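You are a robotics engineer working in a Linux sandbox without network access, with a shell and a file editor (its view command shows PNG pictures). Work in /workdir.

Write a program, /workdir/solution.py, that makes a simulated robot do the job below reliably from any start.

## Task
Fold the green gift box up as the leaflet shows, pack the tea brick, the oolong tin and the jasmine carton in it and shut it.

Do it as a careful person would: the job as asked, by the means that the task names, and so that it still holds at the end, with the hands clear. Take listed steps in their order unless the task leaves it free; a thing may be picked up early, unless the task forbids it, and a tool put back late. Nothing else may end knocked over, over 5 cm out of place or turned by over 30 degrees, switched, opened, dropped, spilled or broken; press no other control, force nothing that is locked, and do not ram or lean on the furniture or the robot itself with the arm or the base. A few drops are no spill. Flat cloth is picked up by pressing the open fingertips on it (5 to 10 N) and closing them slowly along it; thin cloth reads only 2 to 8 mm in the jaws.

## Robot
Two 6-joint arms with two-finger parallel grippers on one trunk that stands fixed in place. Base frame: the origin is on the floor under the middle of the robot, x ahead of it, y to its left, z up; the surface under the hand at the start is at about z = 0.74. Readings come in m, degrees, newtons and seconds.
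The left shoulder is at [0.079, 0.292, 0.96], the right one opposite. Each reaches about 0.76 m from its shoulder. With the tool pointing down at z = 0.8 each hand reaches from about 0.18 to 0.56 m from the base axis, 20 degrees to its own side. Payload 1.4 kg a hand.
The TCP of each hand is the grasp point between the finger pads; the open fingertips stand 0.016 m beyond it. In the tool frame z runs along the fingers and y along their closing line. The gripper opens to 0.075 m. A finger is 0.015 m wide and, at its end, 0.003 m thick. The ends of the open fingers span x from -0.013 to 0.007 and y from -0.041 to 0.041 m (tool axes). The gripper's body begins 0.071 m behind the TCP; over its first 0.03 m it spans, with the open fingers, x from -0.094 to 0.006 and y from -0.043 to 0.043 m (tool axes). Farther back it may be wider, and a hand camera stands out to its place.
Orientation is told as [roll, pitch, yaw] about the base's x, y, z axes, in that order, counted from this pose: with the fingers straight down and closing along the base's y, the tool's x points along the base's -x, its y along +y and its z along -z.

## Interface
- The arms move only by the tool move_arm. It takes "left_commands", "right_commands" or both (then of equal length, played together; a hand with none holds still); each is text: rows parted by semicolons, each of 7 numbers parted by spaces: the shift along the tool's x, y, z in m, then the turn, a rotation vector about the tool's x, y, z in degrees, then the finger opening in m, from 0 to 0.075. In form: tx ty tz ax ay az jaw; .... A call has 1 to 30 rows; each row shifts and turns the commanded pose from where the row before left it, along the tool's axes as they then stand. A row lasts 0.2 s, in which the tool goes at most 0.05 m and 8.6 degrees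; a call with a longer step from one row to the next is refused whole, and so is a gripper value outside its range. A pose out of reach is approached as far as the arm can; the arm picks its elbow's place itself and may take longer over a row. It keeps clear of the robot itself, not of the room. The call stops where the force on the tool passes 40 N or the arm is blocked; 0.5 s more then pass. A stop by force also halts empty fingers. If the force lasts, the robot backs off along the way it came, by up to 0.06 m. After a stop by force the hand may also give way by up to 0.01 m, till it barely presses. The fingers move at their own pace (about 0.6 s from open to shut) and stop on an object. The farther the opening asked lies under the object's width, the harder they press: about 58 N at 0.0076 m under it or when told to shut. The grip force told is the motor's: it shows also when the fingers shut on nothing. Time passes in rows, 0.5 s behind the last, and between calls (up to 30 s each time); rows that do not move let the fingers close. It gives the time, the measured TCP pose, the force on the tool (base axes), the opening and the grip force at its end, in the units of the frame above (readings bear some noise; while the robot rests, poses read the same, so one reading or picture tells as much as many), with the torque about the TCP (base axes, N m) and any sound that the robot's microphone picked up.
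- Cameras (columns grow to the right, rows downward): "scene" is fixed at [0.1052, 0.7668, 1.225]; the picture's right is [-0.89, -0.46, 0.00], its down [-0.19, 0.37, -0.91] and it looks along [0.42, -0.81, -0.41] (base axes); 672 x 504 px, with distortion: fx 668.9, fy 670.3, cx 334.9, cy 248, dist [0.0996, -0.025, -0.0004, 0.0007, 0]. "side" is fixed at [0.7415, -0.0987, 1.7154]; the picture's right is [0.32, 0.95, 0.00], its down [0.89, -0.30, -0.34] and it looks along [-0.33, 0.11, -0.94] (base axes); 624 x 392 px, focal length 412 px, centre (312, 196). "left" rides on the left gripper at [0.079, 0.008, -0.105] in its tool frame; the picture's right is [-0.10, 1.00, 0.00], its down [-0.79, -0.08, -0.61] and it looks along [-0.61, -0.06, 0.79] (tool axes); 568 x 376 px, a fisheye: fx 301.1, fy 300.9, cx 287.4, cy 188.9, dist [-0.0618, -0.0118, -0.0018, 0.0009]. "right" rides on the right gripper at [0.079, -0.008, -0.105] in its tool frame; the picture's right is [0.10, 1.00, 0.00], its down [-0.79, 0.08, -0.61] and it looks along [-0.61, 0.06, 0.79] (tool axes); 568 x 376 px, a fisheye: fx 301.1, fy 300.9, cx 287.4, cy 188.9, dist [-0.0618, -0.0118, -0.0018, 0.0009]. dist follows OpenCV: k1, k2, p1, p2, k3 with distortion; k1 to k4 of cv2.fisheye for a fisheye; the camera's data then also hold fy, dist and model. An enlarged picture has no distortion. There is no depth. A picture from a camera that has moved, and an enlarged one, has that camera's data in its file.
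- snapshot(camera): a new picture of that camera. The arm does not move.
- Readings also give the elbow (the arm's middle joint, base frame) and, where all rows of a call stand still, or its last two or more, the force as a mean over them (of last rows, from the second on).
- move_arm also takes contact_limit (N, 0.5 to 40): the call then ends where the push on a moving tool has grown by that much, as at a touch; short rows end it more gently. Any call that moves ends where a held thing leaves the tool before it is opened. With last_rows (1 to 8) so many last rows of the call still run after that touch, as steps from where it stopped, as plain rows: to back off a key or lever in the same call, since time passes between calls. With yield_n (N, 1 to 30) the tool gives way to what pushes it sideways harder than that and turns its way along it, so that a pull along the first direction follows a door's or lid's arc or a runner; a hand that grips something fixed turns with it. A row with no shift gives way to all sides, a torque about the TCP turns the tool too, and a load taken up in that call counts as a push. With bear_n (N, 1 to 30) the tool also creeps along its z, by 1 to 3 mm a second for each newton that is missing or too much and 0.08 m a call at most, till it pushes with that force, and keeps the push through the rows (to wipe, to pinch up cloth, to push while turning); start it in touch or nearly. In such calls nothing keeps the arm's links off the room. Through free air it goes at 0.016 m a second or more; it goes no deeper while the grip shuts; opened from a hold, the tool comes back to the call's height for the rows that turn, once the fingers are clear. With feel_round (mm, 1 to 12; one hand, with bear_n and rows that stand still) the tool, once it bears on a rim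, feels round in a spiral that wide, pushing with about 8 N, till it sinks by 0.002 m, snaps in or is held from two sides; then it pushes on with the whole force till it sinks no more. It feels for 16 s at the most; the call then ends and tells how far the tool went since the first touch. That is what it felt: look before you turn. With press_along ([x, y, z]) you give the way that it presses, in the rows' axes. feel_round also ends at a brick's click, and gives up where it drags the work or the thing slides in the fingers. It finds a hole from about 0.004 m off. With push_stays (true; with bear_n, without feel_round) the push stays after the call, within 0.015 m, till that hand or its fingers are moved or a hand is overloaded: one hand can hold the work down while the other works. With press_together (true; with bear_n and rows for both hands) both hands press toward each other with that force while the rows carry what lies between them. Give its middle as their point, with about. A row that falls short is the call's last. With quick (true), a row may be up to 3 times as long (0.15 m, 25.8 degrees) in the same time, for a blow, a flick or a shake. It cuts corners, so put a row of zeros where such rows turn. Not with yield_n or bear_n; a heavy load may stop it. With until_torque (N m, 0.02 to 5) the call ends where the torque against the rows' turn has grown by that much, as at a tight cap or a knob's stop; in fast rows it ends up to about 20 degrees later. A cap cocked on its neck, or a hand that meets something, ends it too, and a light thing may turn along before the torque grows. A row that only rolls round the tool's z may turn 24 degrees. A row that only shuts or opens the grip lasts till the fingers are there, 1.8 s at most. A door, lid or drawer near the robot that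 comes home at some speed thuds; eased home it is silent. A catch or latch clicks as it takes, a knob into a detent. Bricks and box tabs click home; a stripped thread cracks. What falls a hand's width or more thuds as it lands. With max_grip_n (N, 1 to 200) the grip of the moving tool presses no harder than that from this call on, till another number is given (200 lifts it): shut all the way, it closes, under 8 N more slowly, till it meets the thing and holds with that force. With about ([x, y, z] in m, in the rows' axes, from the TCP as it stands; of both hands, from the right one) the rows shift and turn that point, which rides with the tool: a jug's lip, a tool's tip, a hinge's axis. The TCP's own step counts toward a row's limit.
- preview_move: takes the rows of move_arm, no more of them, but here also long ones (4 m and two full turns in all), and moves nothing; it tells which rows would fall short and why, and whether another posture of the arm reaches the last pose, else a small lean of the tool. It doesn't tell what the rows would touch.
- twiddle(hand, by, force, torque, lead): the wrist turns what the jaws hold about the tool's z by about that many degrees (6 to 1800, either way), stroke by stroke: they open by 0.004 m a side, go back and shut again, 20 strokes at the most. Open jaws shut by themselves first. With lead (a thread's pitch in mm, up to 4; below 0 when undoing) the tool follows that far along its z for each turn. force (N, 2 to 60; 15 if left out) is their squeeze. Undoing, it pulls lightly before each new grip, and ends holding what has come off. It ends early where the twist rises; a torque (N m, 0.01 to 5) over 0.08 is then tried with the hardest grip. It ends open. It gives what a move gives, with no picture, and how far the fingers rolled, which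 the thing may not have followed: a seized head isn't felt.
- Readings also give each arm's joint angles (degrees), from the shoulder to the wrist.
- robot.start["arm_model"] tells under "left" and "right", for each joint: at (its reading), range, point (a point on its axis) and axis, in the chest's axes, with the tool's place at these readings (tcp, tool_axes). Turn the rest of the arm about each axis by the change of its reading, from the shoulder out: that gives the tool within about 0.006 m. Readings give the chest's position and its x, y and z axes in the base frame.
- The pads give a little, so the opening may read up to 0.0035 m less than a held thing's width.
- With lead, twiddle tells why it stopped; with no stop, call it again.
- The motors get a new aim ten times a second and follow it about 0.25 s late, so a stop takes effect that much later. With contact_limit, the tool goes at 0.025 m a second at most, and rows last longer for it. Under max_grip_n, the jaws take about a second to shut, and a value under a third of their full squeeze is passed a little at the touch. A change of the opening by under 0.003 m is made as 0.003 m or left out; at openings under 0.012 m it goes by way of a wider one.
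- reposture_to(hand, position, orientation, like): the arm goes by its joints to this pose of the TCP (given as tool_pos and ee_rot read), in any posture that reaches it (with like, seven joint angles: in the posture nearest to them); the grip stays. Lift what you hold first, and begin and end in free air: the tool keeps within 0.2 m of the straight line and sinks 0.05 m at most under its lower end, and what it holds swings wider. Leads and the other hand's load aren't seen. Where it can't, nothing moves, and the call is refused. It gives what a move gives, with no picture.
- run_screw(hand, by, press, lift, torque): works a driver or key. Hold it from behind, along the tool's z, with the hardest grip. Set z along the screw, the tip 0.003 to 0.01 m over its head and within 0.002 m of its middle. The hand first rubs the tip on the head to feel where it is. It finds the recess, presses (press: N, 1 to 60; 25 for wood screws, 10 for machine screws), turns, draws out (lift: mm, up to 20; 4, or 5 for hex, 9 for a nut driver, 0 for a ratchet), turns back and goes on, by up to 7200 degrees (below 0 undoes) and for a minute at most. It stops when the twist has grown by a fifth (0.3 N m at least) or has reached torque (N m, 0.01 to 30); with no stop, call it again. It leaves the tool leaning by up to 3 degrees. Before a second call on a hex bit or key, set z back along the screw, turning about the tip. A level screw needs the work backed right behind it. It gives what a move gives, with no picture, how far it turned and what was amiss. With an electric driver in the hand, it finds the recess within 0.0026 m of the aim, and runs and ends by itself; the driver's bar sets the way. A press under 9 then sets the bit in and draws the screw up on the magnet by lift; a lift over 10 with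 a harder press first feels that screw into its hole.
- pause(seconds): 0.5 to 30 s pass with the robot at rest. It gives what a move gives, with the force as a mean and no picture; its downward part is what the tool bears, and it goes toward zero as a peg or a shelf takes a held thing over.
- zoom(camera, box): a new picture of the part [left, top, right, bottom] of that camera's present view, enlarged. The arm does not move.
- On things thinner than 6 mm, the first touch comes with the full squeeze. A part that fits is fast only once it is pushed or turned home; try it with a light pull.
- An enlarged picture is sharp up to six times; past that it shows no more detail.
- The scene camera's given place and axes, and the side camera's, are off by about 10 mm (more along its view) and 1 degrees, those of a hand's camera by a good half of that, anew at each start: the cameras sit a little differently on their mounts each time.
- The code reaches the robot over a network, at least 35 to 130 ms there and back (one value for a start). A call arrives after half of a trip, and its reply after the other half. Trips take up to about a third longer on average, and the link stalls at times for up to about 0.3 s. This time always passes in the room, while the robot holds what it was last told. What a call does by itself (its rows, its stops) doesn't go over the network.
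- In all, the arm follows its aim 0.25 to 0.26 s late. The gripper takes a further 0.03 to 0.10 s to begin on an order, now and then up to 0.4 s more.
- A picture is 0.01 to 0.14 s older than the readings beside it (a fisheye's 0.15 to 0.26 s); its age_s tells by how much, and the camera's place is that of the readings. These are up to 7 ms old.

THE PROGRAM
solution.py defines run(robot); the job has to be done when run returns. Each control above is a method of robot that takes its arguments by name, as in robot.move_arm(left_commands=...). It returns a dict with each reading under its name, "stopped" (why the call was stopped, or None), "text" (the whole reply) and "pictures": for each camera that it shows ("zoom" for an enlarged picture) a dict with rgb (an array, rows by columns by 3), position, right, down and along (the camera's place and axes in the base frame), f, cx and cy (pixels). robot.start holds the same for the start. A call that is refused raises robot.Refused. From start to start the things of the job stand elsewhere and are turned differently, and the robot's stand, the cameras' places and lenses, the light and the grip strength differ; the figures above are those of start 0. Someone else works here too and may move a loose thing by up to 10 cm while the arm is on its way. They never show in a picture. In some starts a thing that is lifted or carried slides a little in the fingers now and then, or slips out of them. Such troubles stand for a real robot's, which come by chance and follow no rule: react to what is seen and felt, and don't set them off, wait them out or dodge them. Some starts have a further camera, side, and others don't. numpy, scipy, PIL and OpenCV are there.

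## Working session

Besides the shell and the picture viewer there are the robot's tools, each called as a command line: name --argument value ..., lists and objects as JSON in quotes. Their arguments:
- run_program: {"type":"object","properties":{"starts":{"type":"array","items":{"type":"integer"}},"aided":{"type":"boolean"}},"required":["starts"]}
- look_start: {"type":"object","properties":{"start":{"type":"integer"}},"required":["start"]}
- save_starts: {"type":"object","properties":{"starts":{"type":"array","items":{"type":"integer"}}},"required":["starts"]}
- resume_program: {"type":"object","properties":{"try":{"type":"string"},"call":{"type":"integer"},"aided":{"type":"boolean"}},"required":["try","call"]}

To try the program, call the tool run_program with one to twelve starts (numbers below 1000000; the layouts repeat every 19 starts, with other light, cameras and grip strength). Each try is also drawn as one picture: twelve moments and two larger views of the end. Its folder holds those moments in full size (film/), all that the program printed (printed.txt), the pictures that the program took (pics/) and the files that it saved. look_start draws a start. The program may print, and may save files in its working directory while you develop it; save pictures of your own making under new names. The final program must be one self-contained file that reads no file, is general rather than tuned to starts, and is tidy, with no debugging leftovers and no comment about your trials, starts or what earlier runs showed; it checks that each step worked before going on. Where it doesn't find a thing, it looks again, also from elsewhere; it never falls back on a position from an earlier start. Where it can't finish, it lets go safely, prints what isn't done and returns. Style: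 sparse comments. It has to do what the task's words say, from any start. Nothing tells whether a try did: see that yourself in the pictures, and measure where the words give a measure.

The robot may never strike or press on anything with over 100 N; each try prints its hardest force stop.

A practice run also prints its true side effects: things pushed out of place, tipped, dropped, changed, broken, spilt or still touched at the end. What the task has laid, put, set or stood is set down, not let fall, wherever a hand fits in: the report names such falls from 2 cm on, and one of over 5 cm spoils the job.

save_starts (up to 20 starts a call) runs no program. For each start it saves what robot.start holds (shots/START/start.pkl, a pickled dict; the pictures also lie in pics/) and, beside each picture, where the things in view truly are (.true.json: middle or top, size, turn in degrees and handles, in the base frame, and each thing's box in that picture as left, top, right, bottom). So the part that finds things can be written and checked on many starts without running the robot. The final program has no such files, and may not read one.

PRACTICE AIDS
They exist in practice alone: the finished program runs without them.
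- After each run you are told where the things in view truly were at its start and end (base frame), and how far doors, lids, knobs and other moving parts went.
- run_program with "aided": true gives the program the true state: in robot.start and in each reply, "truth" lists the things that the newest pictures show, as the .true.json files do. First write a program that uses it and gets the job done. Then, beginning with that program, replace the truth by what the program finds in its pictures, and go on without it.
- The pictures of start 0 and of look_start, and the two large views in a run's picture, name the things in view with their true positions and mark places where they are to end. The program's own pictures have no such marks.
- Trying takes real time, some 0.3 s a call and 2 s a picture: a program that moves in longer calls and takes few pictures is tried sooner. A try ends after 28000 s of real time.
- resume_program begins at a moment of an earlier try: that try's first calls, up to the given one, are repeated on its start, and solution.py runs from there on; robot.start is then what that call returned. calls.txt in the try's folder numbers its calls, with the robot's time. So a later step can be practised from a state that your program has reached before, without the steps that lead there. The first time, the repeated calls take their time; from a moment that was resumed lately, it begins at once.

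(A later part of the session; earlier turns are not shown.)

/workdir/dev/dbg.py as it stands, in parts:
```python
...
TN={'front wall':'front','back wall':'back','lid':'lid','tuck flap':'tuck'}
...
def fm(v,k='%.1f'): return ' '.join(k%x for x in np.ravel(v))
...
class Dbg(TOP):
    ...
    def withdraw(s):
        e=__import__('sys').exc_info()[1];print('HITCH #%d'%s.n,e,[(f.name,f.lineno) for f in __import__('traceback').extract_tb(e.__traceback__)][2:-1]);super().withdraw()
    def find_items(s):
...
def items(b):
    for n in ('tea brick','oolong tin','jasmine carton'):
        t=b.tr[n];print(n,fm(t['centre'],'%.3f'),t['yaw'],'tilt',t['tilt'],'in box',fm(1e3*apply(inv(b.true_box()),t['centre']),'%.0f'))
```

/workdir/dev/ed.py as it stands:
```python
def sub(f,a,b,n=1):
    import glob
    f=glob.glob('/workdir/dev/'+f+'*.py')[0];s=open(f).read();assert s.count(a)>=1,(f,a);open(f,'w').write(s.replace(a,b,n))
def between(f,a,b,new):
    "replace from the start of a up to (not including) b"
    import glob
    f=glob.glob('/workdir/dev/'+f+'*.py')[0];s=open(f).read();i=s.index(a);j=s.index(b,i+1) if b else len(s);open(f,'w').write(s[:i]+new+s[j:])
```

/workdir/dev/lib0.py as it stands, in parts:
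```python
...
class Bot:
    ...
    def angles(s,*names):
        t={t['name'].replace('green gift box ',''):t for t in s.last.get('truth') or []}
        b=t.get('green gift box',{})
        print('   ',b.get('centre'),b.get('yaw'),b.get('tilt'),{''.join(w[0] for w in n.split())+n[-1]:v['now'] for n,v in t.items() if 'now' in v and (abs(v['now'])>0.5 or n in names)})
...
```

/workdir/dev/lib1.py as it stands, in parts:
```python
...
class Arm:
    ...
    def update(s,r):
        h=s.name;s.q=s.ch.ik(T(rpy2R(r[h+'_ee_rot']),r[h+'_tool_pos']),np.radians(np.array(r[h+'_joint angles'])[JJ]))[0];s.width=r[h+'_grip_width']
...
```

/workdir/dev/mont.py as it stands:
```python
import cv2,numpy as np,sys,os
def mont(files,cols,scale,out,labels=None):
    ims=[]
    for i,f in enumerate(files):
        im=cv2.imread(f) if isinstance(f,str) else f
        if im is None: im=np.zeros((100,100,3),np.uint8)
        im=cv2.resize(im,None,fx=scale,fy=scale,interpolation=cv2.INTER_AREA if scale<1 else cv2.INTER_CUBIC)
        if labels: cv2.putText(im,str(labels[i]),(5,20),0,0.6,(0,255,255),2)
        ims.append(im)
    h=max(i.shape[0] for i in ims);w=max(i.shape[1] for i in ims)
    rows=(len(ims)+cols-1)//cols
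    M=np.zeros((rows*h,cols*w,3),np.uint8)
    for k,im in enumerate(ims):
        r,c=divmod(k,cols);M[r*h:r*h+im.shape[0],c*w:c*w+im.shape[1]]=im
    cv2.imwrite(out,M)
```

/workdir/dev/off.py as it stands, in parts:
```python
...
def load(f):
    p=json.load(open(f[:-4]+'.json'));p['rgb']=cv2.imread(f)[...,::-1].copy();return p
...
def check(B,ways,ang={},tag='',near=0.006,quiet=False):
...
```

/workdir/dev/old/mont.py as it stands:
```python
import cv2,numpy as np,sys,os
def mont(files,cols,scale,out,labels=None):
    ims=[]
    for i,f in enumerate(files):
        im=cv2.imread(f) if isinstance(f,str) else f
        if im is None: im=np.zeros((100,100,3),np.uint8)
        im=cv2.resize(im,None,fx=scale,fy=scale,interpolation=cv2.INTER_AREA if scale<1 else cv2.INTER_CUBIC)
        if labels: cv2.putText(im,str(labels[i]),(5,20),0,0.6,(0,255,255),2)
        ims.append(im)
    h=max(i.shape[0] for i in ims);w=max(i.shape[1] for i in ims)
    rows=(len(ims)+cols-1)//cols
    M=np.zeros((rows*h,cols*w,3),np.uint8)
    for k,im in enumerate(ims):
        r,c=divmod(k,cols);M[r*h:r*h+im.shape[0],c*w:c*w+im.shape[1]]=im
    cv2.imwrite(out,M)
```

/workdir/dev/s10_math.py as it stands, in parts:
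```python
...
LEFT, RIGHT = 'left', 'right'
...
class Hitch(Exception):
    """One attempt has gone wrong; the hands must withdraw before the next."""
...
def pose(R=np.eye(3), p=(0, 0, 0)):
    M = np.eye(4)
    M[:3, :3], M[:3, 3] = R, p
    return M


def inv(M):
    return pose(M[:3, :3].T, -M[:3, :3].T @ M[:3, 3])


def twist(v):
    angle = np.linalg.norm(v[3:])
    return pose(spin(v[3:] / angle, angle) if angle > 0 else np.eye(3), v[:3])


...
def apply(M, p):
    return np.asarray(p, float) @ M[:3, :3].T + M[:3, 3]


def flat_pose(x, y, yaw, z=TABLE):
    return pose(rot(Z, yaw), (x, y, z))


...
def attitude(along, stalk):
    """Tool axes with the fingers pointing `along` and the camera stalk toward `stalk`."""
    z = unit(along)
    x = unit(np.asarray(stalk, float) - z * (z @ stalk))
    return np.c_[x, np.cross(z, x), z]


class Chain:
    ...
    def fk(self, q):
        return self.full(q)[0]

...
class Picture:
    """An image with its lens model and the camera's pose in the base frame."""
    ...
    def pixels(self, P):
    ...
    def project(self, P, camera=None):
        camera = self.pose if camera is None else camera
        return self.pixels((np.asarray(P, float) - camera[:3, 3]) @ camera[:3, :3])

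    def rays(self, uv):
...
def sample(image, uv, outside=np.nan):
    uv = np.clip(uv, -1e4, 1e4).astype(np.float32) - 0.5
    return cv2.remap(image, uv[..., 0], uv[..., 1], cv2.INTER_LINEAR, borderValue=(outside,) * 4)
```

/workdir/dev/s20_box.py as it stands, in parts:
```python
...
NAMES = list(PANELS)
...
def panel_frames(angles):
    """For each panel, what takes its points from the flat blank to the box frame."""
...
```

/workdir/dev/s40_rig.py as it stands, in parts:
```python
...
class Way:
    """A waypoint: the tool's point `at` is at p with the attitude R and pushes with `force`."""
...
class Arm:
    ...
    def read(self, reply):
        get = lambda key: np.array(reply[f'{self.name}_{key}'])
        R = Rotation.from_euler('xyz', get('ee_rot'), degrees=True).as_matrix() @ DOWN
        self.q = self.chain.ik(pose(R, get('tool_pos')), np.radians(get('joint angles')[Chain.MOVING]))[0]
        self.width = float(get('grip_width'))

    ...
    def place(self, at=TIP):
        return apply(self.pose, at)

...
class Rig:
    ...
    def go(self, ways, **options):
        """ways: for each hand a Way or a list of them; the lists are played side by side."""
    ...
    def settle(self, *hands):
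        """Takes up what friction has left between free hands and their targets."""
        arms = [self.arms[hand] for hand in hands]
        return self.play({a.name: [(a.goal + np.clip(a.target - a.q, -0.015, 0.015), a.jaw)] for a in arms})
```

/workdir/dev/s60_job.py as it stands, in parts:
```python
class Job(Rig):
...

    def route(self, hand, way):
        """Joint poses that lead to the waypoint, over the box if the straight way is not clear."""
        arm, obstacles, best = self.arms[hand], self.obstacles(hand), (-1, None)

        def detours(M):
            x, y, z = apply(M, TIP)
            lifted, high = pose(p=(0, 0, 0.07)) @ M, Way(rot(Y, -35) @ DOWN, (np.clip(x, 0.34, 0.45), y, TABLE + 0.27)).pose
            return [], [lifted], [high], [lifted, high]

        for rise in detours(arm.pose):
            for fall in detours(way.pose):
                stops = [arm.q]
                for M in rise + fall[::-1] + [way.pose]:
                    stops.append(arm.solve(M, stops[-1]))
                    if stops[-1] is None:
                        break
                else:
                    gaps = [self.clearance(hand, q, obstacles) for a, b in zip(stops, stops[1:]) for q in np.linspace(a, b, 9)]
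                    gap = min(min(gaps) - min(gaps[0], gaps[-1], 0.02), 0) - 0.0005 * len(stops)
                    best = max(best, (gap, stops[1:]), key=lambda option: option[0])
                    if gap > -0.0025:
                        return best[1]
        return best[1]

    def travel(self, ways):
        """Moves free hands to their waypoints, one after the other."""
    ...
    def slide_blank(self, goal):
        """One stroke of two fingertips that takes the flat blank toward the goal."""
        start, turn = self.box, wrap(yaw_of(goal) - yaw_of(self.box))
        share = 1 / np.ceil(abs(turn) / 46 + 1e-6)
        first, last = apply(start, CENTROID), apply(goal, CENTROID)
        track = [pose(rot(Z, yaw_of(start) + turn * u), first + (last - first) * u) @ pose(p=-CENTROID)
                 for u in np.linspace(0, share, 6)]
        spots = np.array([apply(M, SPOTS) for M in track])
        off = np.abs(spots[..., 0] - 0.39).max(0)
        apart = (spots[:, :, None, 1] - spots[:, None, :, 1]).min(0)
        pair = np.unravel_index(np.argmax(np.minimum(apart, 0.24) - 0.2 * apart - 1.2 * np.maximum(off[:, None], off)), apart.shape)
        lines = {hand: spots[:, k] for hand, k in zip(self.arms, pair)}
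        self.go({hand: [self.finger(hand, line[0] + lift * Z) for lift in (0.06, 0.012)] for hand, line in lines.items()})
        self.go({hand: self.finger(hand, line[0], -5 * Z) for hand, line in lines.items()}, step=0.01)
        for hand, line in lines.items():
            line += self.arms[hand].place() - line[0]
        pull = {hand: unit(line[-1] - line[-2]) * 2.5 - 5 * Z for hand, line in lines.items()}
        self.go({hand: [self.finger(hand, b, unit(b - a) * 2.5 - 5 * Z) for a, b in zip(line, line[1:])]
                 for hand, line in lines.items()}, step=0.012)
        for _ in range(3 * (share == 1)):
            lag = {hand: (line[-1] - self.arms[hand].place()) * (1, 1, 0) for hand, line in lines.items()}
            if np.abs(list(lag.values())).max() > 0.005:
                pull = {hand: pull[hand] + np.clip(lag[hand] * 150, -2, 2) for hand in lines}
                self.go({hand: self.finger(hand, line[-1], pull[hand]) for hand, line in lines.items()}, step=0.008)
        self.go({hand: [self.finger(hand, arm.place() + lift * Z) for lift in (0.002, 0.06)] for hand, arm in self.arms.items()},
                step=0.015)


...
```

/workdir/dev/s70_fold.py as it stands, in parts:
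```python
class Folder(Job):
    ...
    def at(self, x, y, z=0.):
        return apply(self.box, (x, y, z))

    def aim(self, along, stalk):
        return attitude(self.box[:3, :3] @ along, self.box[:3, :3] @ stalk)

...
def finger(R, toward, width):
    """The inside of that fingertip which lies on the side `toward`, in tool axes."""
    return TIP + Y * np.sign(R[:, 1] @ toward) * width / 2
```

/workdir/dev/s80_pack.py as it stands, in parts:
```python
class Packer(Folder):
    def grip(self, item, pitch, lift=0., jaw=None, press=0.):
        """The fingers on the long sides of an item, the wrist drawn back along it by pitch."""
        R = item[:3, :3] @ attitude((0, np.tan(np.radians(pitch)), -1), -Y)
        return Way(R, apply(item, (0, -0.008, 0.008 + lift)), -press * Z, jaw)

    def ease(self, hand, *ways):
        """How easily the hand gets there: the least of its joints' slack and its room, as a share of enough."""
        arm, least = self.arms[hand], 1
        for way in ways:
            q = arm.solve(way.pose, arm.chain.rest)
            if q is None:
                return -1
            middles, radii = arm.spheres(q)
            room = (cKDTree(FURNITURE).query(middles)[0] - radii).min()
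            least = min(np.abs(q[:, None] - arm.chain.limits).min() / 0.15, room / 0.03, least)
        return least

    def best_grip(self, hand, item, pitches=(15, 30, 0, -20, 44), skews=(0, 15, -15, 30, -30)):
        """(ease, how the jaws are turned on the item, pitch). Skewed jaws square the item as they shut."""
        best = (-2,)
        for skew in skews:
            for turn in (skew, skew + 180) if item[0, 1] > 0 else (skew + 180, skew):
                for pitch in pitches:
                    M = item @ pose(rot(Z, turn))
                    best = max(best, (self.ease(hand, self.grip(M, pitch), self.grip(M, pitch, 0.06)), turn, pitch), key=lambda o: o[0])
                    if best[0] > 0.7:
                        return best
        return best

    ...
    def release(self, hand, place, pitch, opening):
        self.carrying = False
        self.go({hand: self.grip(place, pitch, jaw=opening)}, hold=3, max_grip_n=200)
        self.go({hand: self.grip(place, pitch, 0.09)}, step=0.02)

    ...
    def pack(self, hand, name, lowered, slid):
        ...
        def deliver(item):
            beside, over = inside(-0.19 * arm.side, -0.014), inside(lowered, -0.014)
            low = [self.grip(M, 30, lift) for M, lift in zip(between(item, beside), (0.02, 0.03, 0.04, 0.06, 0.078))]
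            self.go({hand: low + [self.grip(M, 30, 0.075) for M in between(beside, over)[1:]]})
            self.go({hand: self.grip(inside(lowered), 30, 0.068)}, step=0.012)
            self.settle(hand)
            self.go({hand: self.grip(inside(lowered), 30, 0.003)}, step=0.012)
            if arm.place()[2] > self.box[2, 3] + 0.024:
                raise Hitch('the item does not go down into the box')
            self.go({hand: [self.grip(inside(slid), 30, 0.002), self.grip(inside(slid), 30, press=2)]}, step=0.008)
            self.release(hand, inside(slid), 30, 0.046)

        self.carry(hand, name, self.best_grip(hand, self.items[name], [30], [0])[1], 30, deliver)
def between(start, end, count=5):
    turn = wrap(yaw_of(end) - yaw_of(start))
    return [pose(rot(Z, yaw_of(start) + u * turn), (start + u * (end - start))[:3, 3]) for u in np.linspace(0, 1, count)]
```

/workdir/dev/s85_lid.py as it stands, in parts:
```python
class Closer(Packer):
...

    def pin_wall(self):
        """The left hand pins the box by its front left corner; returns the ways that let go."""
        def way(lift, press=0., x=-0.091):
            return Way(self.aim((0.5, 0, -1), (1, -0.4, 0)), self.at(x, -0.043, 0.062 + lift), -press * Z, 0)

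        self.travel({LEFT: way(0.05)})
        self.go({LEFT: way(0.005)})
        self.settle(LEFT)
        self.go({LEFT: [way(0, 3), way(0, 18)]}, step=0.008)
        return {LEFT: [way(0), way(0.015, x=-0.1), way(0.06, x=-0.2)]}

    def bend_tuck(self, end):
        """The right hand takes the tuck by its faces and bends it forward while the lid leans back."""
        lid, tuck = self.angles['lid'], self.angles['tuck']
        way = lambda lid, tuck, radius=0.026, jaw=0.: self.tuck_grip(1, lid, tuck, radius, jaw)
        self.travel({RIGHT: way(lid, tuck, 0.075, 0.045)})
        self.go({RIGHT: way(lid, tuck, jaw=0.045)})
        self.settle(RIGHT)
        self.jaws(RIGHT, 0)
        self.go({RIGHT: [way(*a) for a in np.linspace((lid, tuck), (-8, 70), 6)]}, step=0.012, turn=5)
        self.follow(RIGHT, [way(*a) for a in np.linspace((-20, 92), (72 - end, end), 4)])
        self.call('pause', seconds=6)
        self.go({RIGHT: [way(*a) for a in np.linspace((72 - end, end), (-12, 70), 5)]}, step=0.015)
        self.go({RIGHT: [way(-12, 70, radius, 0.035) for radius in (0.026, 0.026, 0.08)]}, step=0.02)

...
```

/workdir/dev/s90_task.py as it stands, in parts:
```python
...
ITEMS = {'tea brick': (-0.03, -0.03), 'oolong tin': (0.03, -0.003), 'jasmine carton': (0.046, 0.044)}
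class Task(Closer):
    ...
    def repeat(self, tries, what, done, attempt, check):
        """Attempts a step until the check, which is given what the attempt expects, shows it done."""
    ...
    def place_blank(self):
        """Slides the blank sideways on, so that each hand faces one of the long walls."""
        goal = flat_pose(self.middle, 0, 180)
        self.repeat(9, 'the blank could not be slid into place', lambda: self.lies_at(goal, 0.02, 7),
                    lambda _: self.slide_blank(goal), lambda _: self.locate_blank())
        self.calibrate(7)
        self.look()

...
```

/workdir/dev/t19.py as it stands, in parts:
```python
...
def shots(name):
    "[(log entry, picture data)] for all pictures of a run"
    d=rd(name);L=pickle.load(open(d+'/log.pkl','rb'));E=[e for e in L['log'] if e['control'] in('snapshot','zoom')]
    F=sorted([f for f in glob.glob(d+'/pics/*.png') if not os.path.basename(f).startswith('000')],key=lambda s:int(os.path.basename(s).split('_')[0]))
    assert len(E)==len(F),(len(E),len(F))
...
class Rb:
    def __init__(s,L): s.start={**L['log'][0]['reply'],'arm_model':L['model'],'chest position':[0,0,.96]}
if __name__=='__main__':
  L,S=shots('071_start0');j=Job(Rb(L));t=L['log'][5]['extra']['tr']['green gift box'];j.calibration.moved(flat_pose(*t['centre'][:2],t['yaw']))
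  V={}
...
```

```bash
cd /workdir/dev; python3 - <<'E'
from ed import *
s=open('s80_pack.py').read()
i=s.index('    def ease(');j=s.index('    def best_grip(')
ease=s[i:j];open('s80_pack.py','w').write(s[:i]+s[j:])
sub('s60','    def route(',ease+'    def route(')
sub('s60',"""        share = 1 / np.ceil(abs(turn) / 46 + 1e-6)
""","""        turn += np.clip(turn / 2, -6, 6)  # the fingertips slip a little
        share = 1 / np.ceil(abs(turn) / 50 + 1e-6)
""")
sub('s60',"""        pair = np.unravel_index(np.argmax(np.minimum(apart, 0.24) - 0.2 * apart - 1.2 * np.maximum(off[:, None], off)), apart.shape)
""","""        left, right = (np.array([min(self.ease(hand, self.finger(hand, a), self.finger(hand, b)), 0.8) for a, b in zip(*spots[::5])])
                       for hand in self.arms)
        merit = np.minimum(apart, 0.24) - 0.2 * apart - 1.2 * np.maximum(off[:, None], off) + 0.6 * (left[:, None] + right)
        pair = np.unravel_index(np.argmax(merit), merit.shape)
""")
sub('s90',"self.repeat(9, 'the blank","self.repeat(14, 'the blank")
between('s85','    def pin_wall(','    def bend_tuck(','''    def pin_wall(self):
        """The left hand pins the box by its front left corner; returns the ways that let go."""
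        def way(x, lift, press=0.):
            return Way(self.aim((0.8, 0, -1), -Y), self.at(x, -0.04, 0.063 + lift), -press * Z, 0)

        x = -0.088
        for _ in range(3):
            self.travel({LEFT: way(x, 0.05)})
            self.go({LEFT: way(x, 0.005)})
            self.settle(LEFT)
            self.go({LEFT: [way(x, 0, 3), way(x, 0, 18)]}, step=0.008)
            across, _, height = apply(inv(self.box), self.arms[LEFT].place())
            if height > 0.054:
                return {LEFT: [way(x, 0), way(-0.1, 0.015), way(-0.2, 0.06)]}
            self.withdraw()
            x += 0.003 * np.sign(x - across)
        raise Hitch('the box cannot be pinned')

''')
sub('s80',"""            self.go({hand: [self.grip(inside(slid), 30, 0.002), self.grip(inside(slid), 30, press=2)]}, step=0.008)
            self.release(hand, inside(slid), 30, 0.046)
""","""            place = inside(slid, 0.006)
            self.go({hand: [self.grip(place, 30, 0.002), self.grip(place, 30, press=2)]}, step=0.008)
            self.release(hand, place, 30, 0.046)
""")
sub('dbg',"e=__import__('sys').exc_info()[1];print('HITCH #%d'%s.n,e,[(f.name,f.lineno) for f in __import__('traceback').extract_tb(e.__traceback__)][2:-1])","e=__import__('sys').exc_info()[1];print('HITCH #%d'%s.n,e,e and [(f.name,f.lineno) for f in __import__('traceback').extract_tb(e.__traceback__)][2:-1])")
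E
cat > t32.py <<'E'
from off import *
B=flat_pose(.365,0,-90);ang={n:0 for n in NAMES};ang.update({'front':90,'back':90})
for s in (-1,1): ang.update({('outer',s):90,('top',s):82,('inner',s):98,('front ear',s):90,('back ear',s):90,('wing',s):92})
for lid,tuck in ((-48,120),(-10,66),(10,114),(30,114),(50,114),(70,114),(90,90)):
    ang.update(lid=lid,tuck=tuck)
    R=attitude(B[:3,:3]@(0.8,0,-1),B[:3,:3]@-Y)
    check(B,{LEFT:Way(R,apply(B,(-.088,-.04,.063)),-18*Z,0)},ang,str(lid),near=.015)
E
python3 t32.py
```

```text
-48 l q 18 25 125 17 53 22 mar 48 trunk 56 z 62/92 xmax 0.44 front:7 Lfe:5 Lout:2 Ltop:-0 Linn:2
-10 l q 18 25 125 17 53 22 mar 48 trunk 56 z 62/92 xmax 0.44 front:7 Lfe:5 Lout:2 Ltop:-0 Linn:2
10 l q 18 25 125 17 53 22 mar 48 trunk 56 z 62/92 xmax 0.44 front:7 Lfe:5 Lout:2 Ltop:-0 Linn:2
30 l q 18 25 125 17 53 22 mar 48 trunk 56 z 62/92 xmax 0.44 front:7 Lfe:5 Lout:2 Ltop:-0 Linn:2 Lwin:12
50 l q 18 25 125 17 53 22 mar 48 trunk 56 z 62/92 xmax 0.44 front:7 Lfe:5 Lout:2 Ltop:-0 Linn:2 Lwin:6
70 l q 18 25 125 17 53 22 mar 48 trunk 56 z 62/92 xmax 0.44 front:7 lid:13 tuck:9 Lfe:5 Lout:2 Ltop:-0 Linn:2 Lwin:4
90 l q 18 25 125 17 53 22 mar 48 trunk 56 z 62/92 xmax 0.44 front:7 lid:5 tuck:11 Lfe:5 Lout:2 Ltop:-0 Linn:2 Lwin:6
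```

```bash
cd /workdir/dev; cat > ds.py <<'E'
from t19 import *
def looks(name):
    "each look of a run: the arms, both snapshots and zooms, the prior and the truth"
    L,S=shots(name);log={e['n']:e for e in L['log']};out=[]
    for i,(e,f) in enumerate(S):
        if e['control']=='zoom' and e['args']['camera']=='right' and i>=3 and S[i-2][0]['control']=='zoom':
            tr=e['extra']['tr'];nx=log.get(e['n']+1,e);fix=nx['extra'].get('fix',np.zeros(3));b=tr['green gift box']
            out.append(dict(run=name,n=e['n'],arms=e['arms'],snap={LEFT:S[i-3][1],RIGHT:S[i-1][1]},zoom={LEFT:S[i-2][1],RIGHT:f},box0=e['box'],ang0=e['extra']['angles'],expect=e['extra'].get('expect'),
              box=pose(p=fix)@flat_pose(*b['centre'][:2],b['yaw']),tilt=b['tilt'],ang={**dict.fromkeys(NAMES,0.),**{TN[n]:t['now'] for n,t in tr.items() if n in TN}},fix=fix,items={n:tr[n] for n in ITEMS if n in tr},model=L['model'],first=L['log'][0]['reply']))
    return out
def rig(d):
    class R: start={**d['first'],'arm_model':d['model'],'chest position':[0,0,.96]}
    j=Task(R)
    for h,a in j.arms.items(): a.__dict__.update(d['arms'][h])
    j.box=d['box0'].copy();j.angles.update(d['ang0']);return j
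def view(j,h,f):
    p=Picture(load(f));a=j.arms[h];return p,a.pose@inv(a.chain.fk(a.q))@p.pose@twist(a.mount)
if __name__=='__main__':
    D=[]
    for r in sorted(glob.glob('/workdir/runs/07[346]_*')):
        try: x=looks(os.path.basename(r));D+=x;print(os.path.basename(r),len(x))
        except Exception as e: print(r,repr(e))
    pickle.dump(D,open('looks.pkl','wb'))
E
python3 ds.py; cat /workdir/runs/076_start0/pics/$(ls /workdir/runs/076_start0/pics | grep zoom.json | tail -1); echo; cat /workdir/runs/076_start0/pics/$(ls /workdir/runs/076_start0/pics | grep right.json | tail -1)
python3 - <<'E'
import pickle,cv2,numpy as np
D=pickle.load(open('/workdir/dev/looks.pkl','rb'))
g=lambda r,n:[d for d in D if d['run']==r and d['n']==n][0]
ims=[cv2.imread(g(*a)['zoom'][h]) for a in (('076_start0',291),('076_start0',532),('076_start0',586)) for h in ('left','right')]
from mont import mont
mont(ims[::2]+ims[1::2],3,1,'/workdir/view/a.png')
E
```

```text
073_start16 9
073_start18 9
073_start2 21
074_start0 30
074_start10 26
074_start16 26
074_start18 0
074_start7 24
076_start0 23
076_start13 29
076_start3 0
076_start4 22
076_start5 0
076_start8 31
{"position": [0.2517, -0.273, 1.0819], "right": [-0.0777, 0.6918, 0.7178], "down": [0.7667, -0.4188, 0.4866], "along": [0.6373, 0.5882, -0.4979], "f": 872.7, "cx": 315.4, "cy": 656.4, "age_s": 0.205}
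{"position": [0.2517, -0.273, 1.0819], "right": [-0.0777, 0.6918, 0.7178], "down": [0.7667, -0.4187, 0.4866], "along": [0.6373, 0.5882, -0.4979], "f": 301.1, "cx": 287.4, "cy": 188.9, "fy": 300.9, "dist": [-0.0618, -0.0118, -0.0018, 0.0009], "model": "fisheye", "age_s": 0.218}
```

View /workdir/view/a.png

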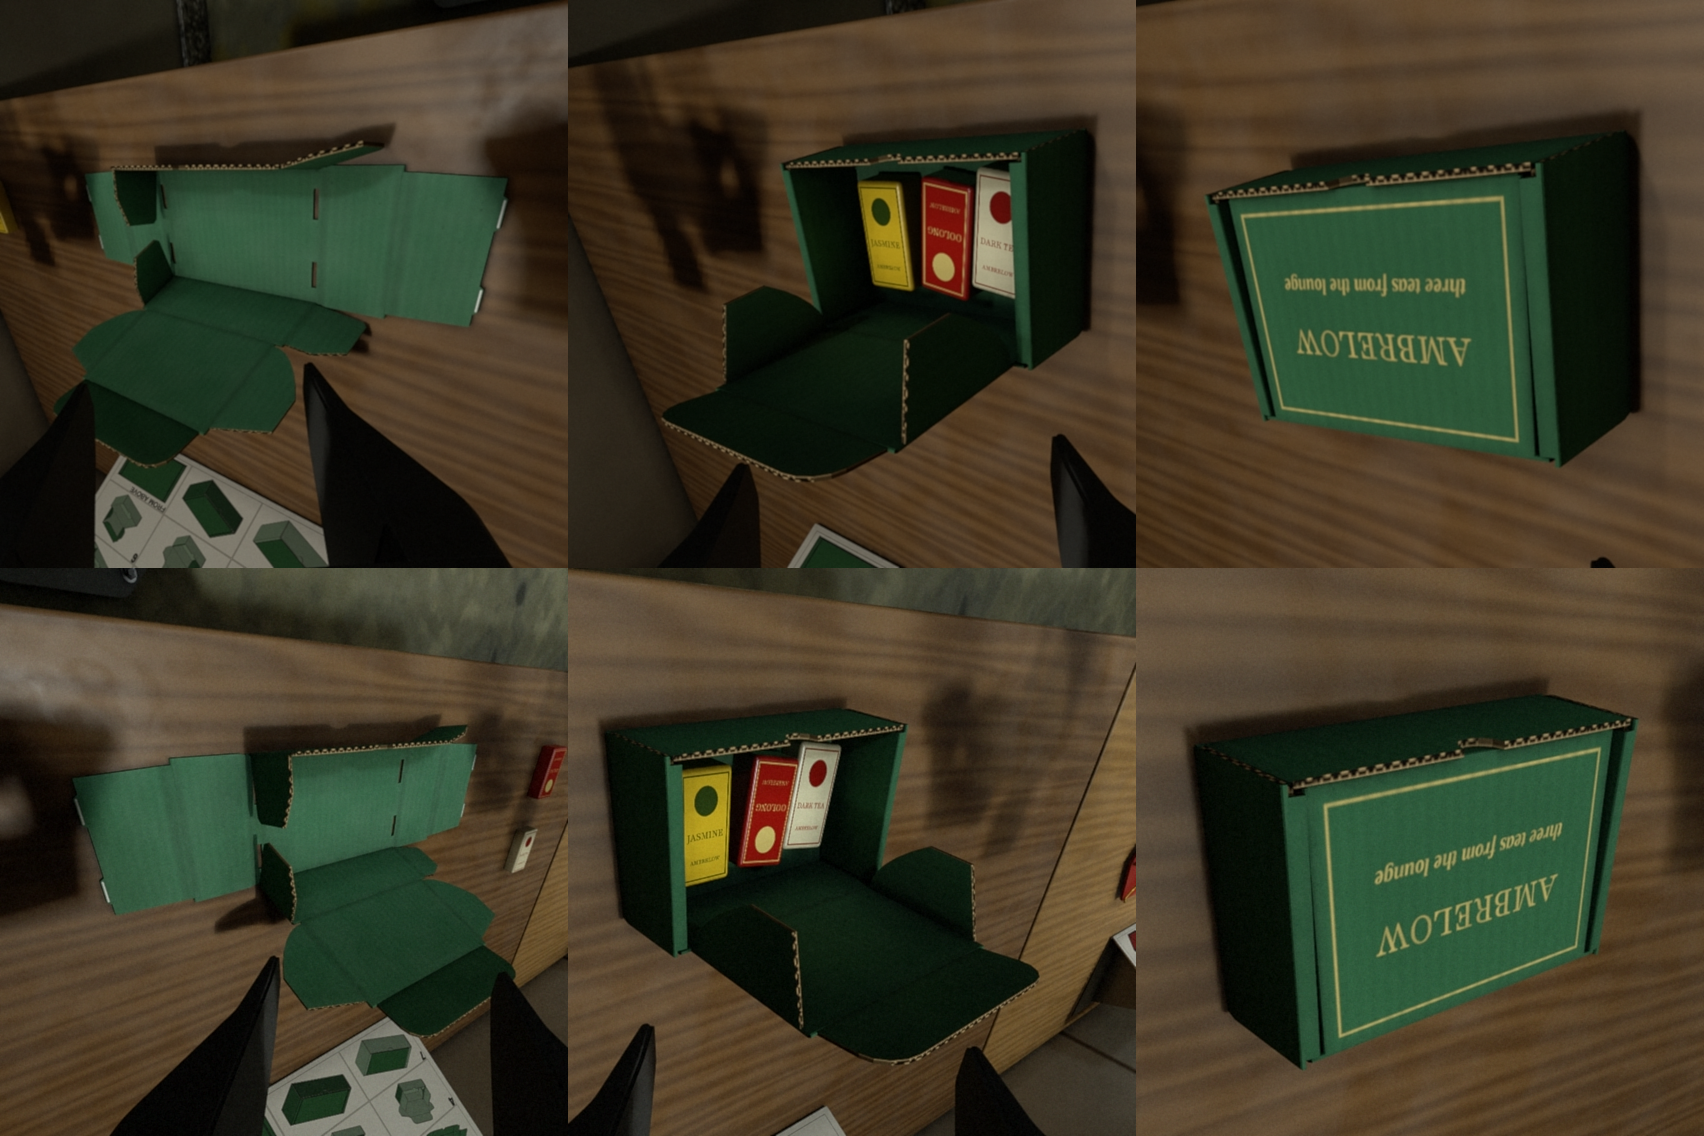

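```bash
cd /workdir/dev; cat > t33.py <<'E'
from ds import *
D=pickle.load(open('looks.pkl','rb'))
g=lambda r,n:[d for d in D if d['run']==r and d['n']>=n][0]
ims=[]
for a,h in ((('076_start0',291),RIGHT),(('076_start0',532),LEFT),(('076_start0',532),RIGHT),(('076_start8',759),RIGHT),(('076_start13',627),LEFT),(('076_start4',351),RIGHT)):
    im=cv2.imread(g(*a)['zoom'][h])[...,::-1];s=cv2.GaussianBlur(im.astype(np.float32),(0,0),1.0)
    G=(s[...,1]-s[...,0])/(s[...,1]+s[...,0]+6)
    ims.append(cv2.applyColorMap(np.clip(128+G*400,0,255).astype(np.uint8),cv2.COLORMAP_JET))
mont(ims,3,.9,'/workdir/view/a.png')
E
python3 t33.py
```

```text
(no output)
```

View /workdir/view/a.png

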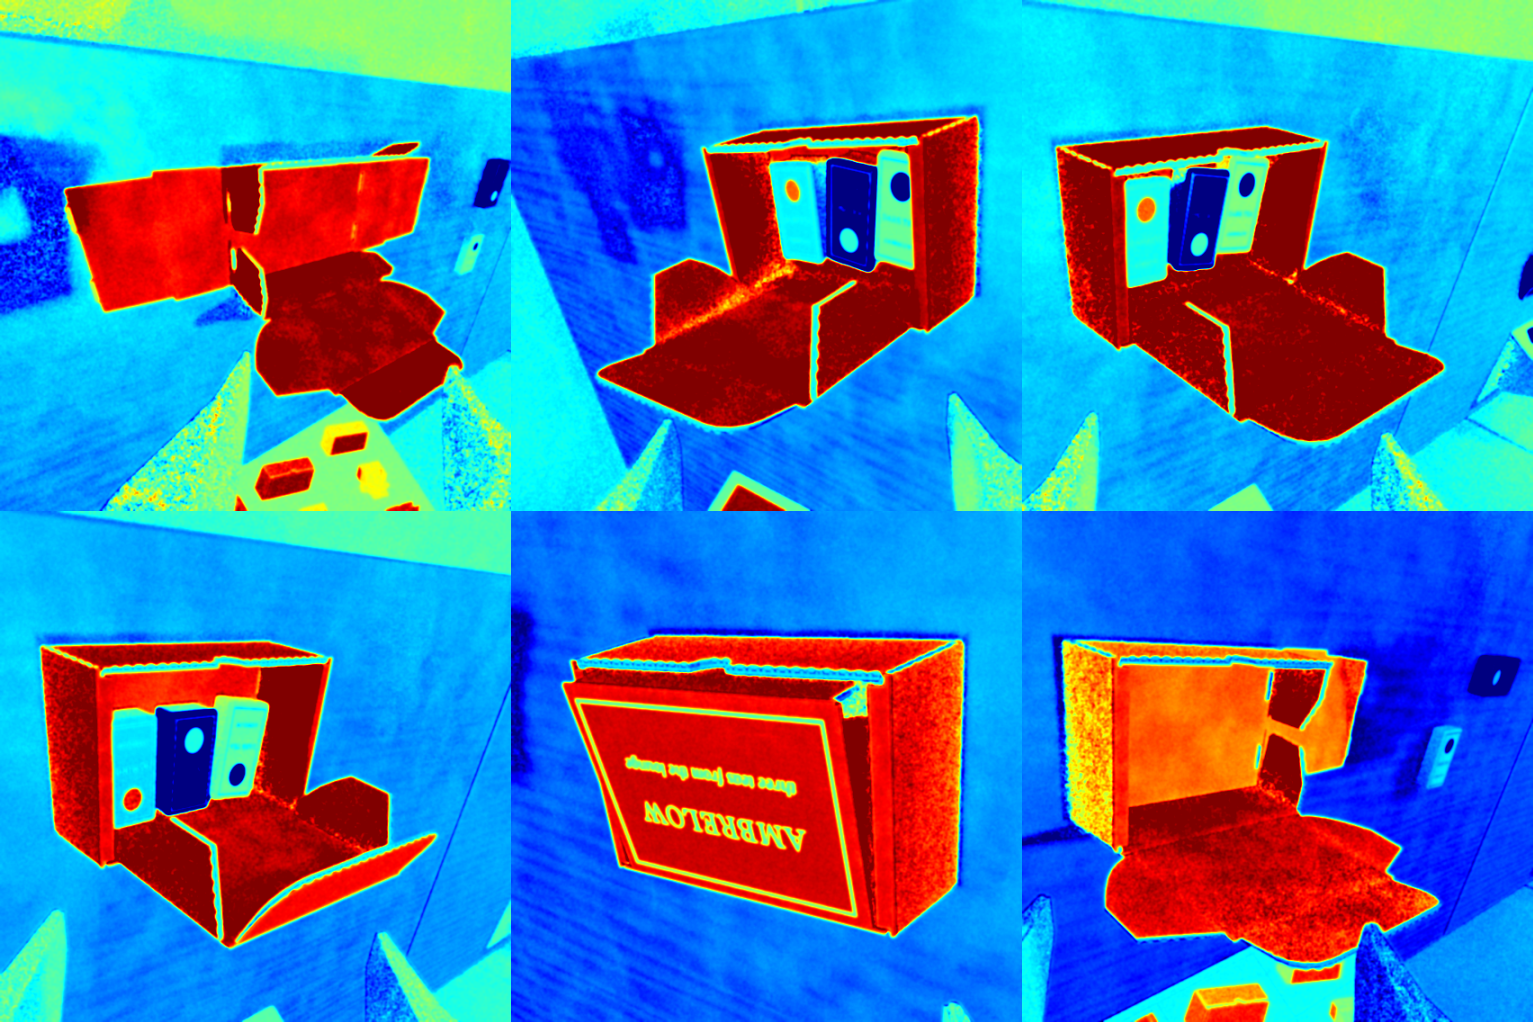

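```bash
cd /workdir/dev; cat > t34.py <<'E'
from ds import *
D=pickle.load(open('looks.pkl','rb'))
print('tilts',[(d['run'],d['n'],d['tilt']) for d in D if d['tilt']>0])
g=lambda r,n:[d for d in D if d['run']==r and d['n']>=n][0]
ims=[]
for a in (('076_start0',586),('076_start8',790),('076_start4',565)):
  for h in (LEFT,RIGHT):
    d=g(*a);j=rig(d);p,cam=view(j,h,d['zoom'][h]);xs=np.arange(-100,100,.4);ys=np.arange(100,230,.4)
    G=np.stack([*np.meshgrid(xs,ys),np.zeros((len(ys),len(xs)))],-1)/1e3
    im=sample(p.rgb[...,::-1].astype(np.float32),p.project(apply(d['box']@panel_frames(d['ang'])['lid'],G),cam),0);ims.append(np.clip(im*1.5,0,255).astype(np.uint8))
    from scipy.signal import find_peaks
    R=im[...,2];cx=R[(ys>130)&(ys<140)].mean(0);cy=R[:,(xs>55)&(xs<65)].mean(1)+R[:,(xs<-55)&(xs>-65)].mean(1)
    print(a,h,xs[find_peaks(cx,prominence=30)[0]],ys[find_peaks(cy,prominence=50)[0]])
mont(ims,3,1,'/workdir/view/a.png')
L,S=shots('076_start0')
for e,f in [x for x in S if x[0]['control']=='zoom'][::7]:
    z=Picture(load(f));s=Picture(load([x for x in S if x[0]['n']==e['n']-1][0][1]));b=np.array(e['args']['box'])
    P=z.rays(np.array([[0,0],[z.w,0],[0,z.h],[z.w,z.h],[z.w/2,z.h/2]]));print(fm(b,'%.0f'),'f %.0f'%z.f[0],z.w,z.h,'|',fm(s.pixels(P),'%.0f'),'| lin',fm((np.array([[0,0],[z.w,z.h]])-z.c)/z.f*s.f+s.c,'%.0f'))
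E
python3 t34.py
```

```text
tilts [('073_start18', 308, 5)]
('076_start0', 586) left [-95.2 -79.2  67.2] [120.8 210.  218.4]
('076_start0', 586) right [-68.   78.8  89.6] [117.2 207.2 216. ]
('076_start8', 790) left [-90.  -74.4  74.4] [120.  210.4 218.4]
('076_start8', 790) right [-72.   76.4  87.2] [119.2 209.2 217.2]
('076_start4', 565) left [-84.   61.6] [122.  161.2 180.4 211.2 218.8]
('076_start4', 565) right [-72.8  75.2  86.8] [116.  118.4 206.4 208.8 214.4 216.8]
194 0 392 211 f 641 568 568 | 190 -1 397 1 170 211 418 210 295 84 | lin 162 -54 429 212
222 0 335 250 f 577 568 568 | 164 9 395 6 145 246 413 247 277 107 | lin 128 -44 424 252
136 0 383 212 f 510 568 568 | 140 -10 378 -24 108 229 401 233 245 77 | lin 75 -98 410 236
108 15 402 241 f 422 568 568 | 116 -7 392 -26 86 272 415 284 232 99 | lin 26 -109 432 297
160 16 375 188 f 636 568 568 | 164 3 371 -5 141 210 389 211 261 84 | lin 125 -57 394 212
199 22 420 200 f 621 568 568 | 203 -0 416 8 186 224 438 222 317 93 | lin 181 -49 456 226
163 14 381 183 f 624 568 568 | 167 -1 377 -7 144 209 396 210 267 80 | lin 128 -63 402 211
```

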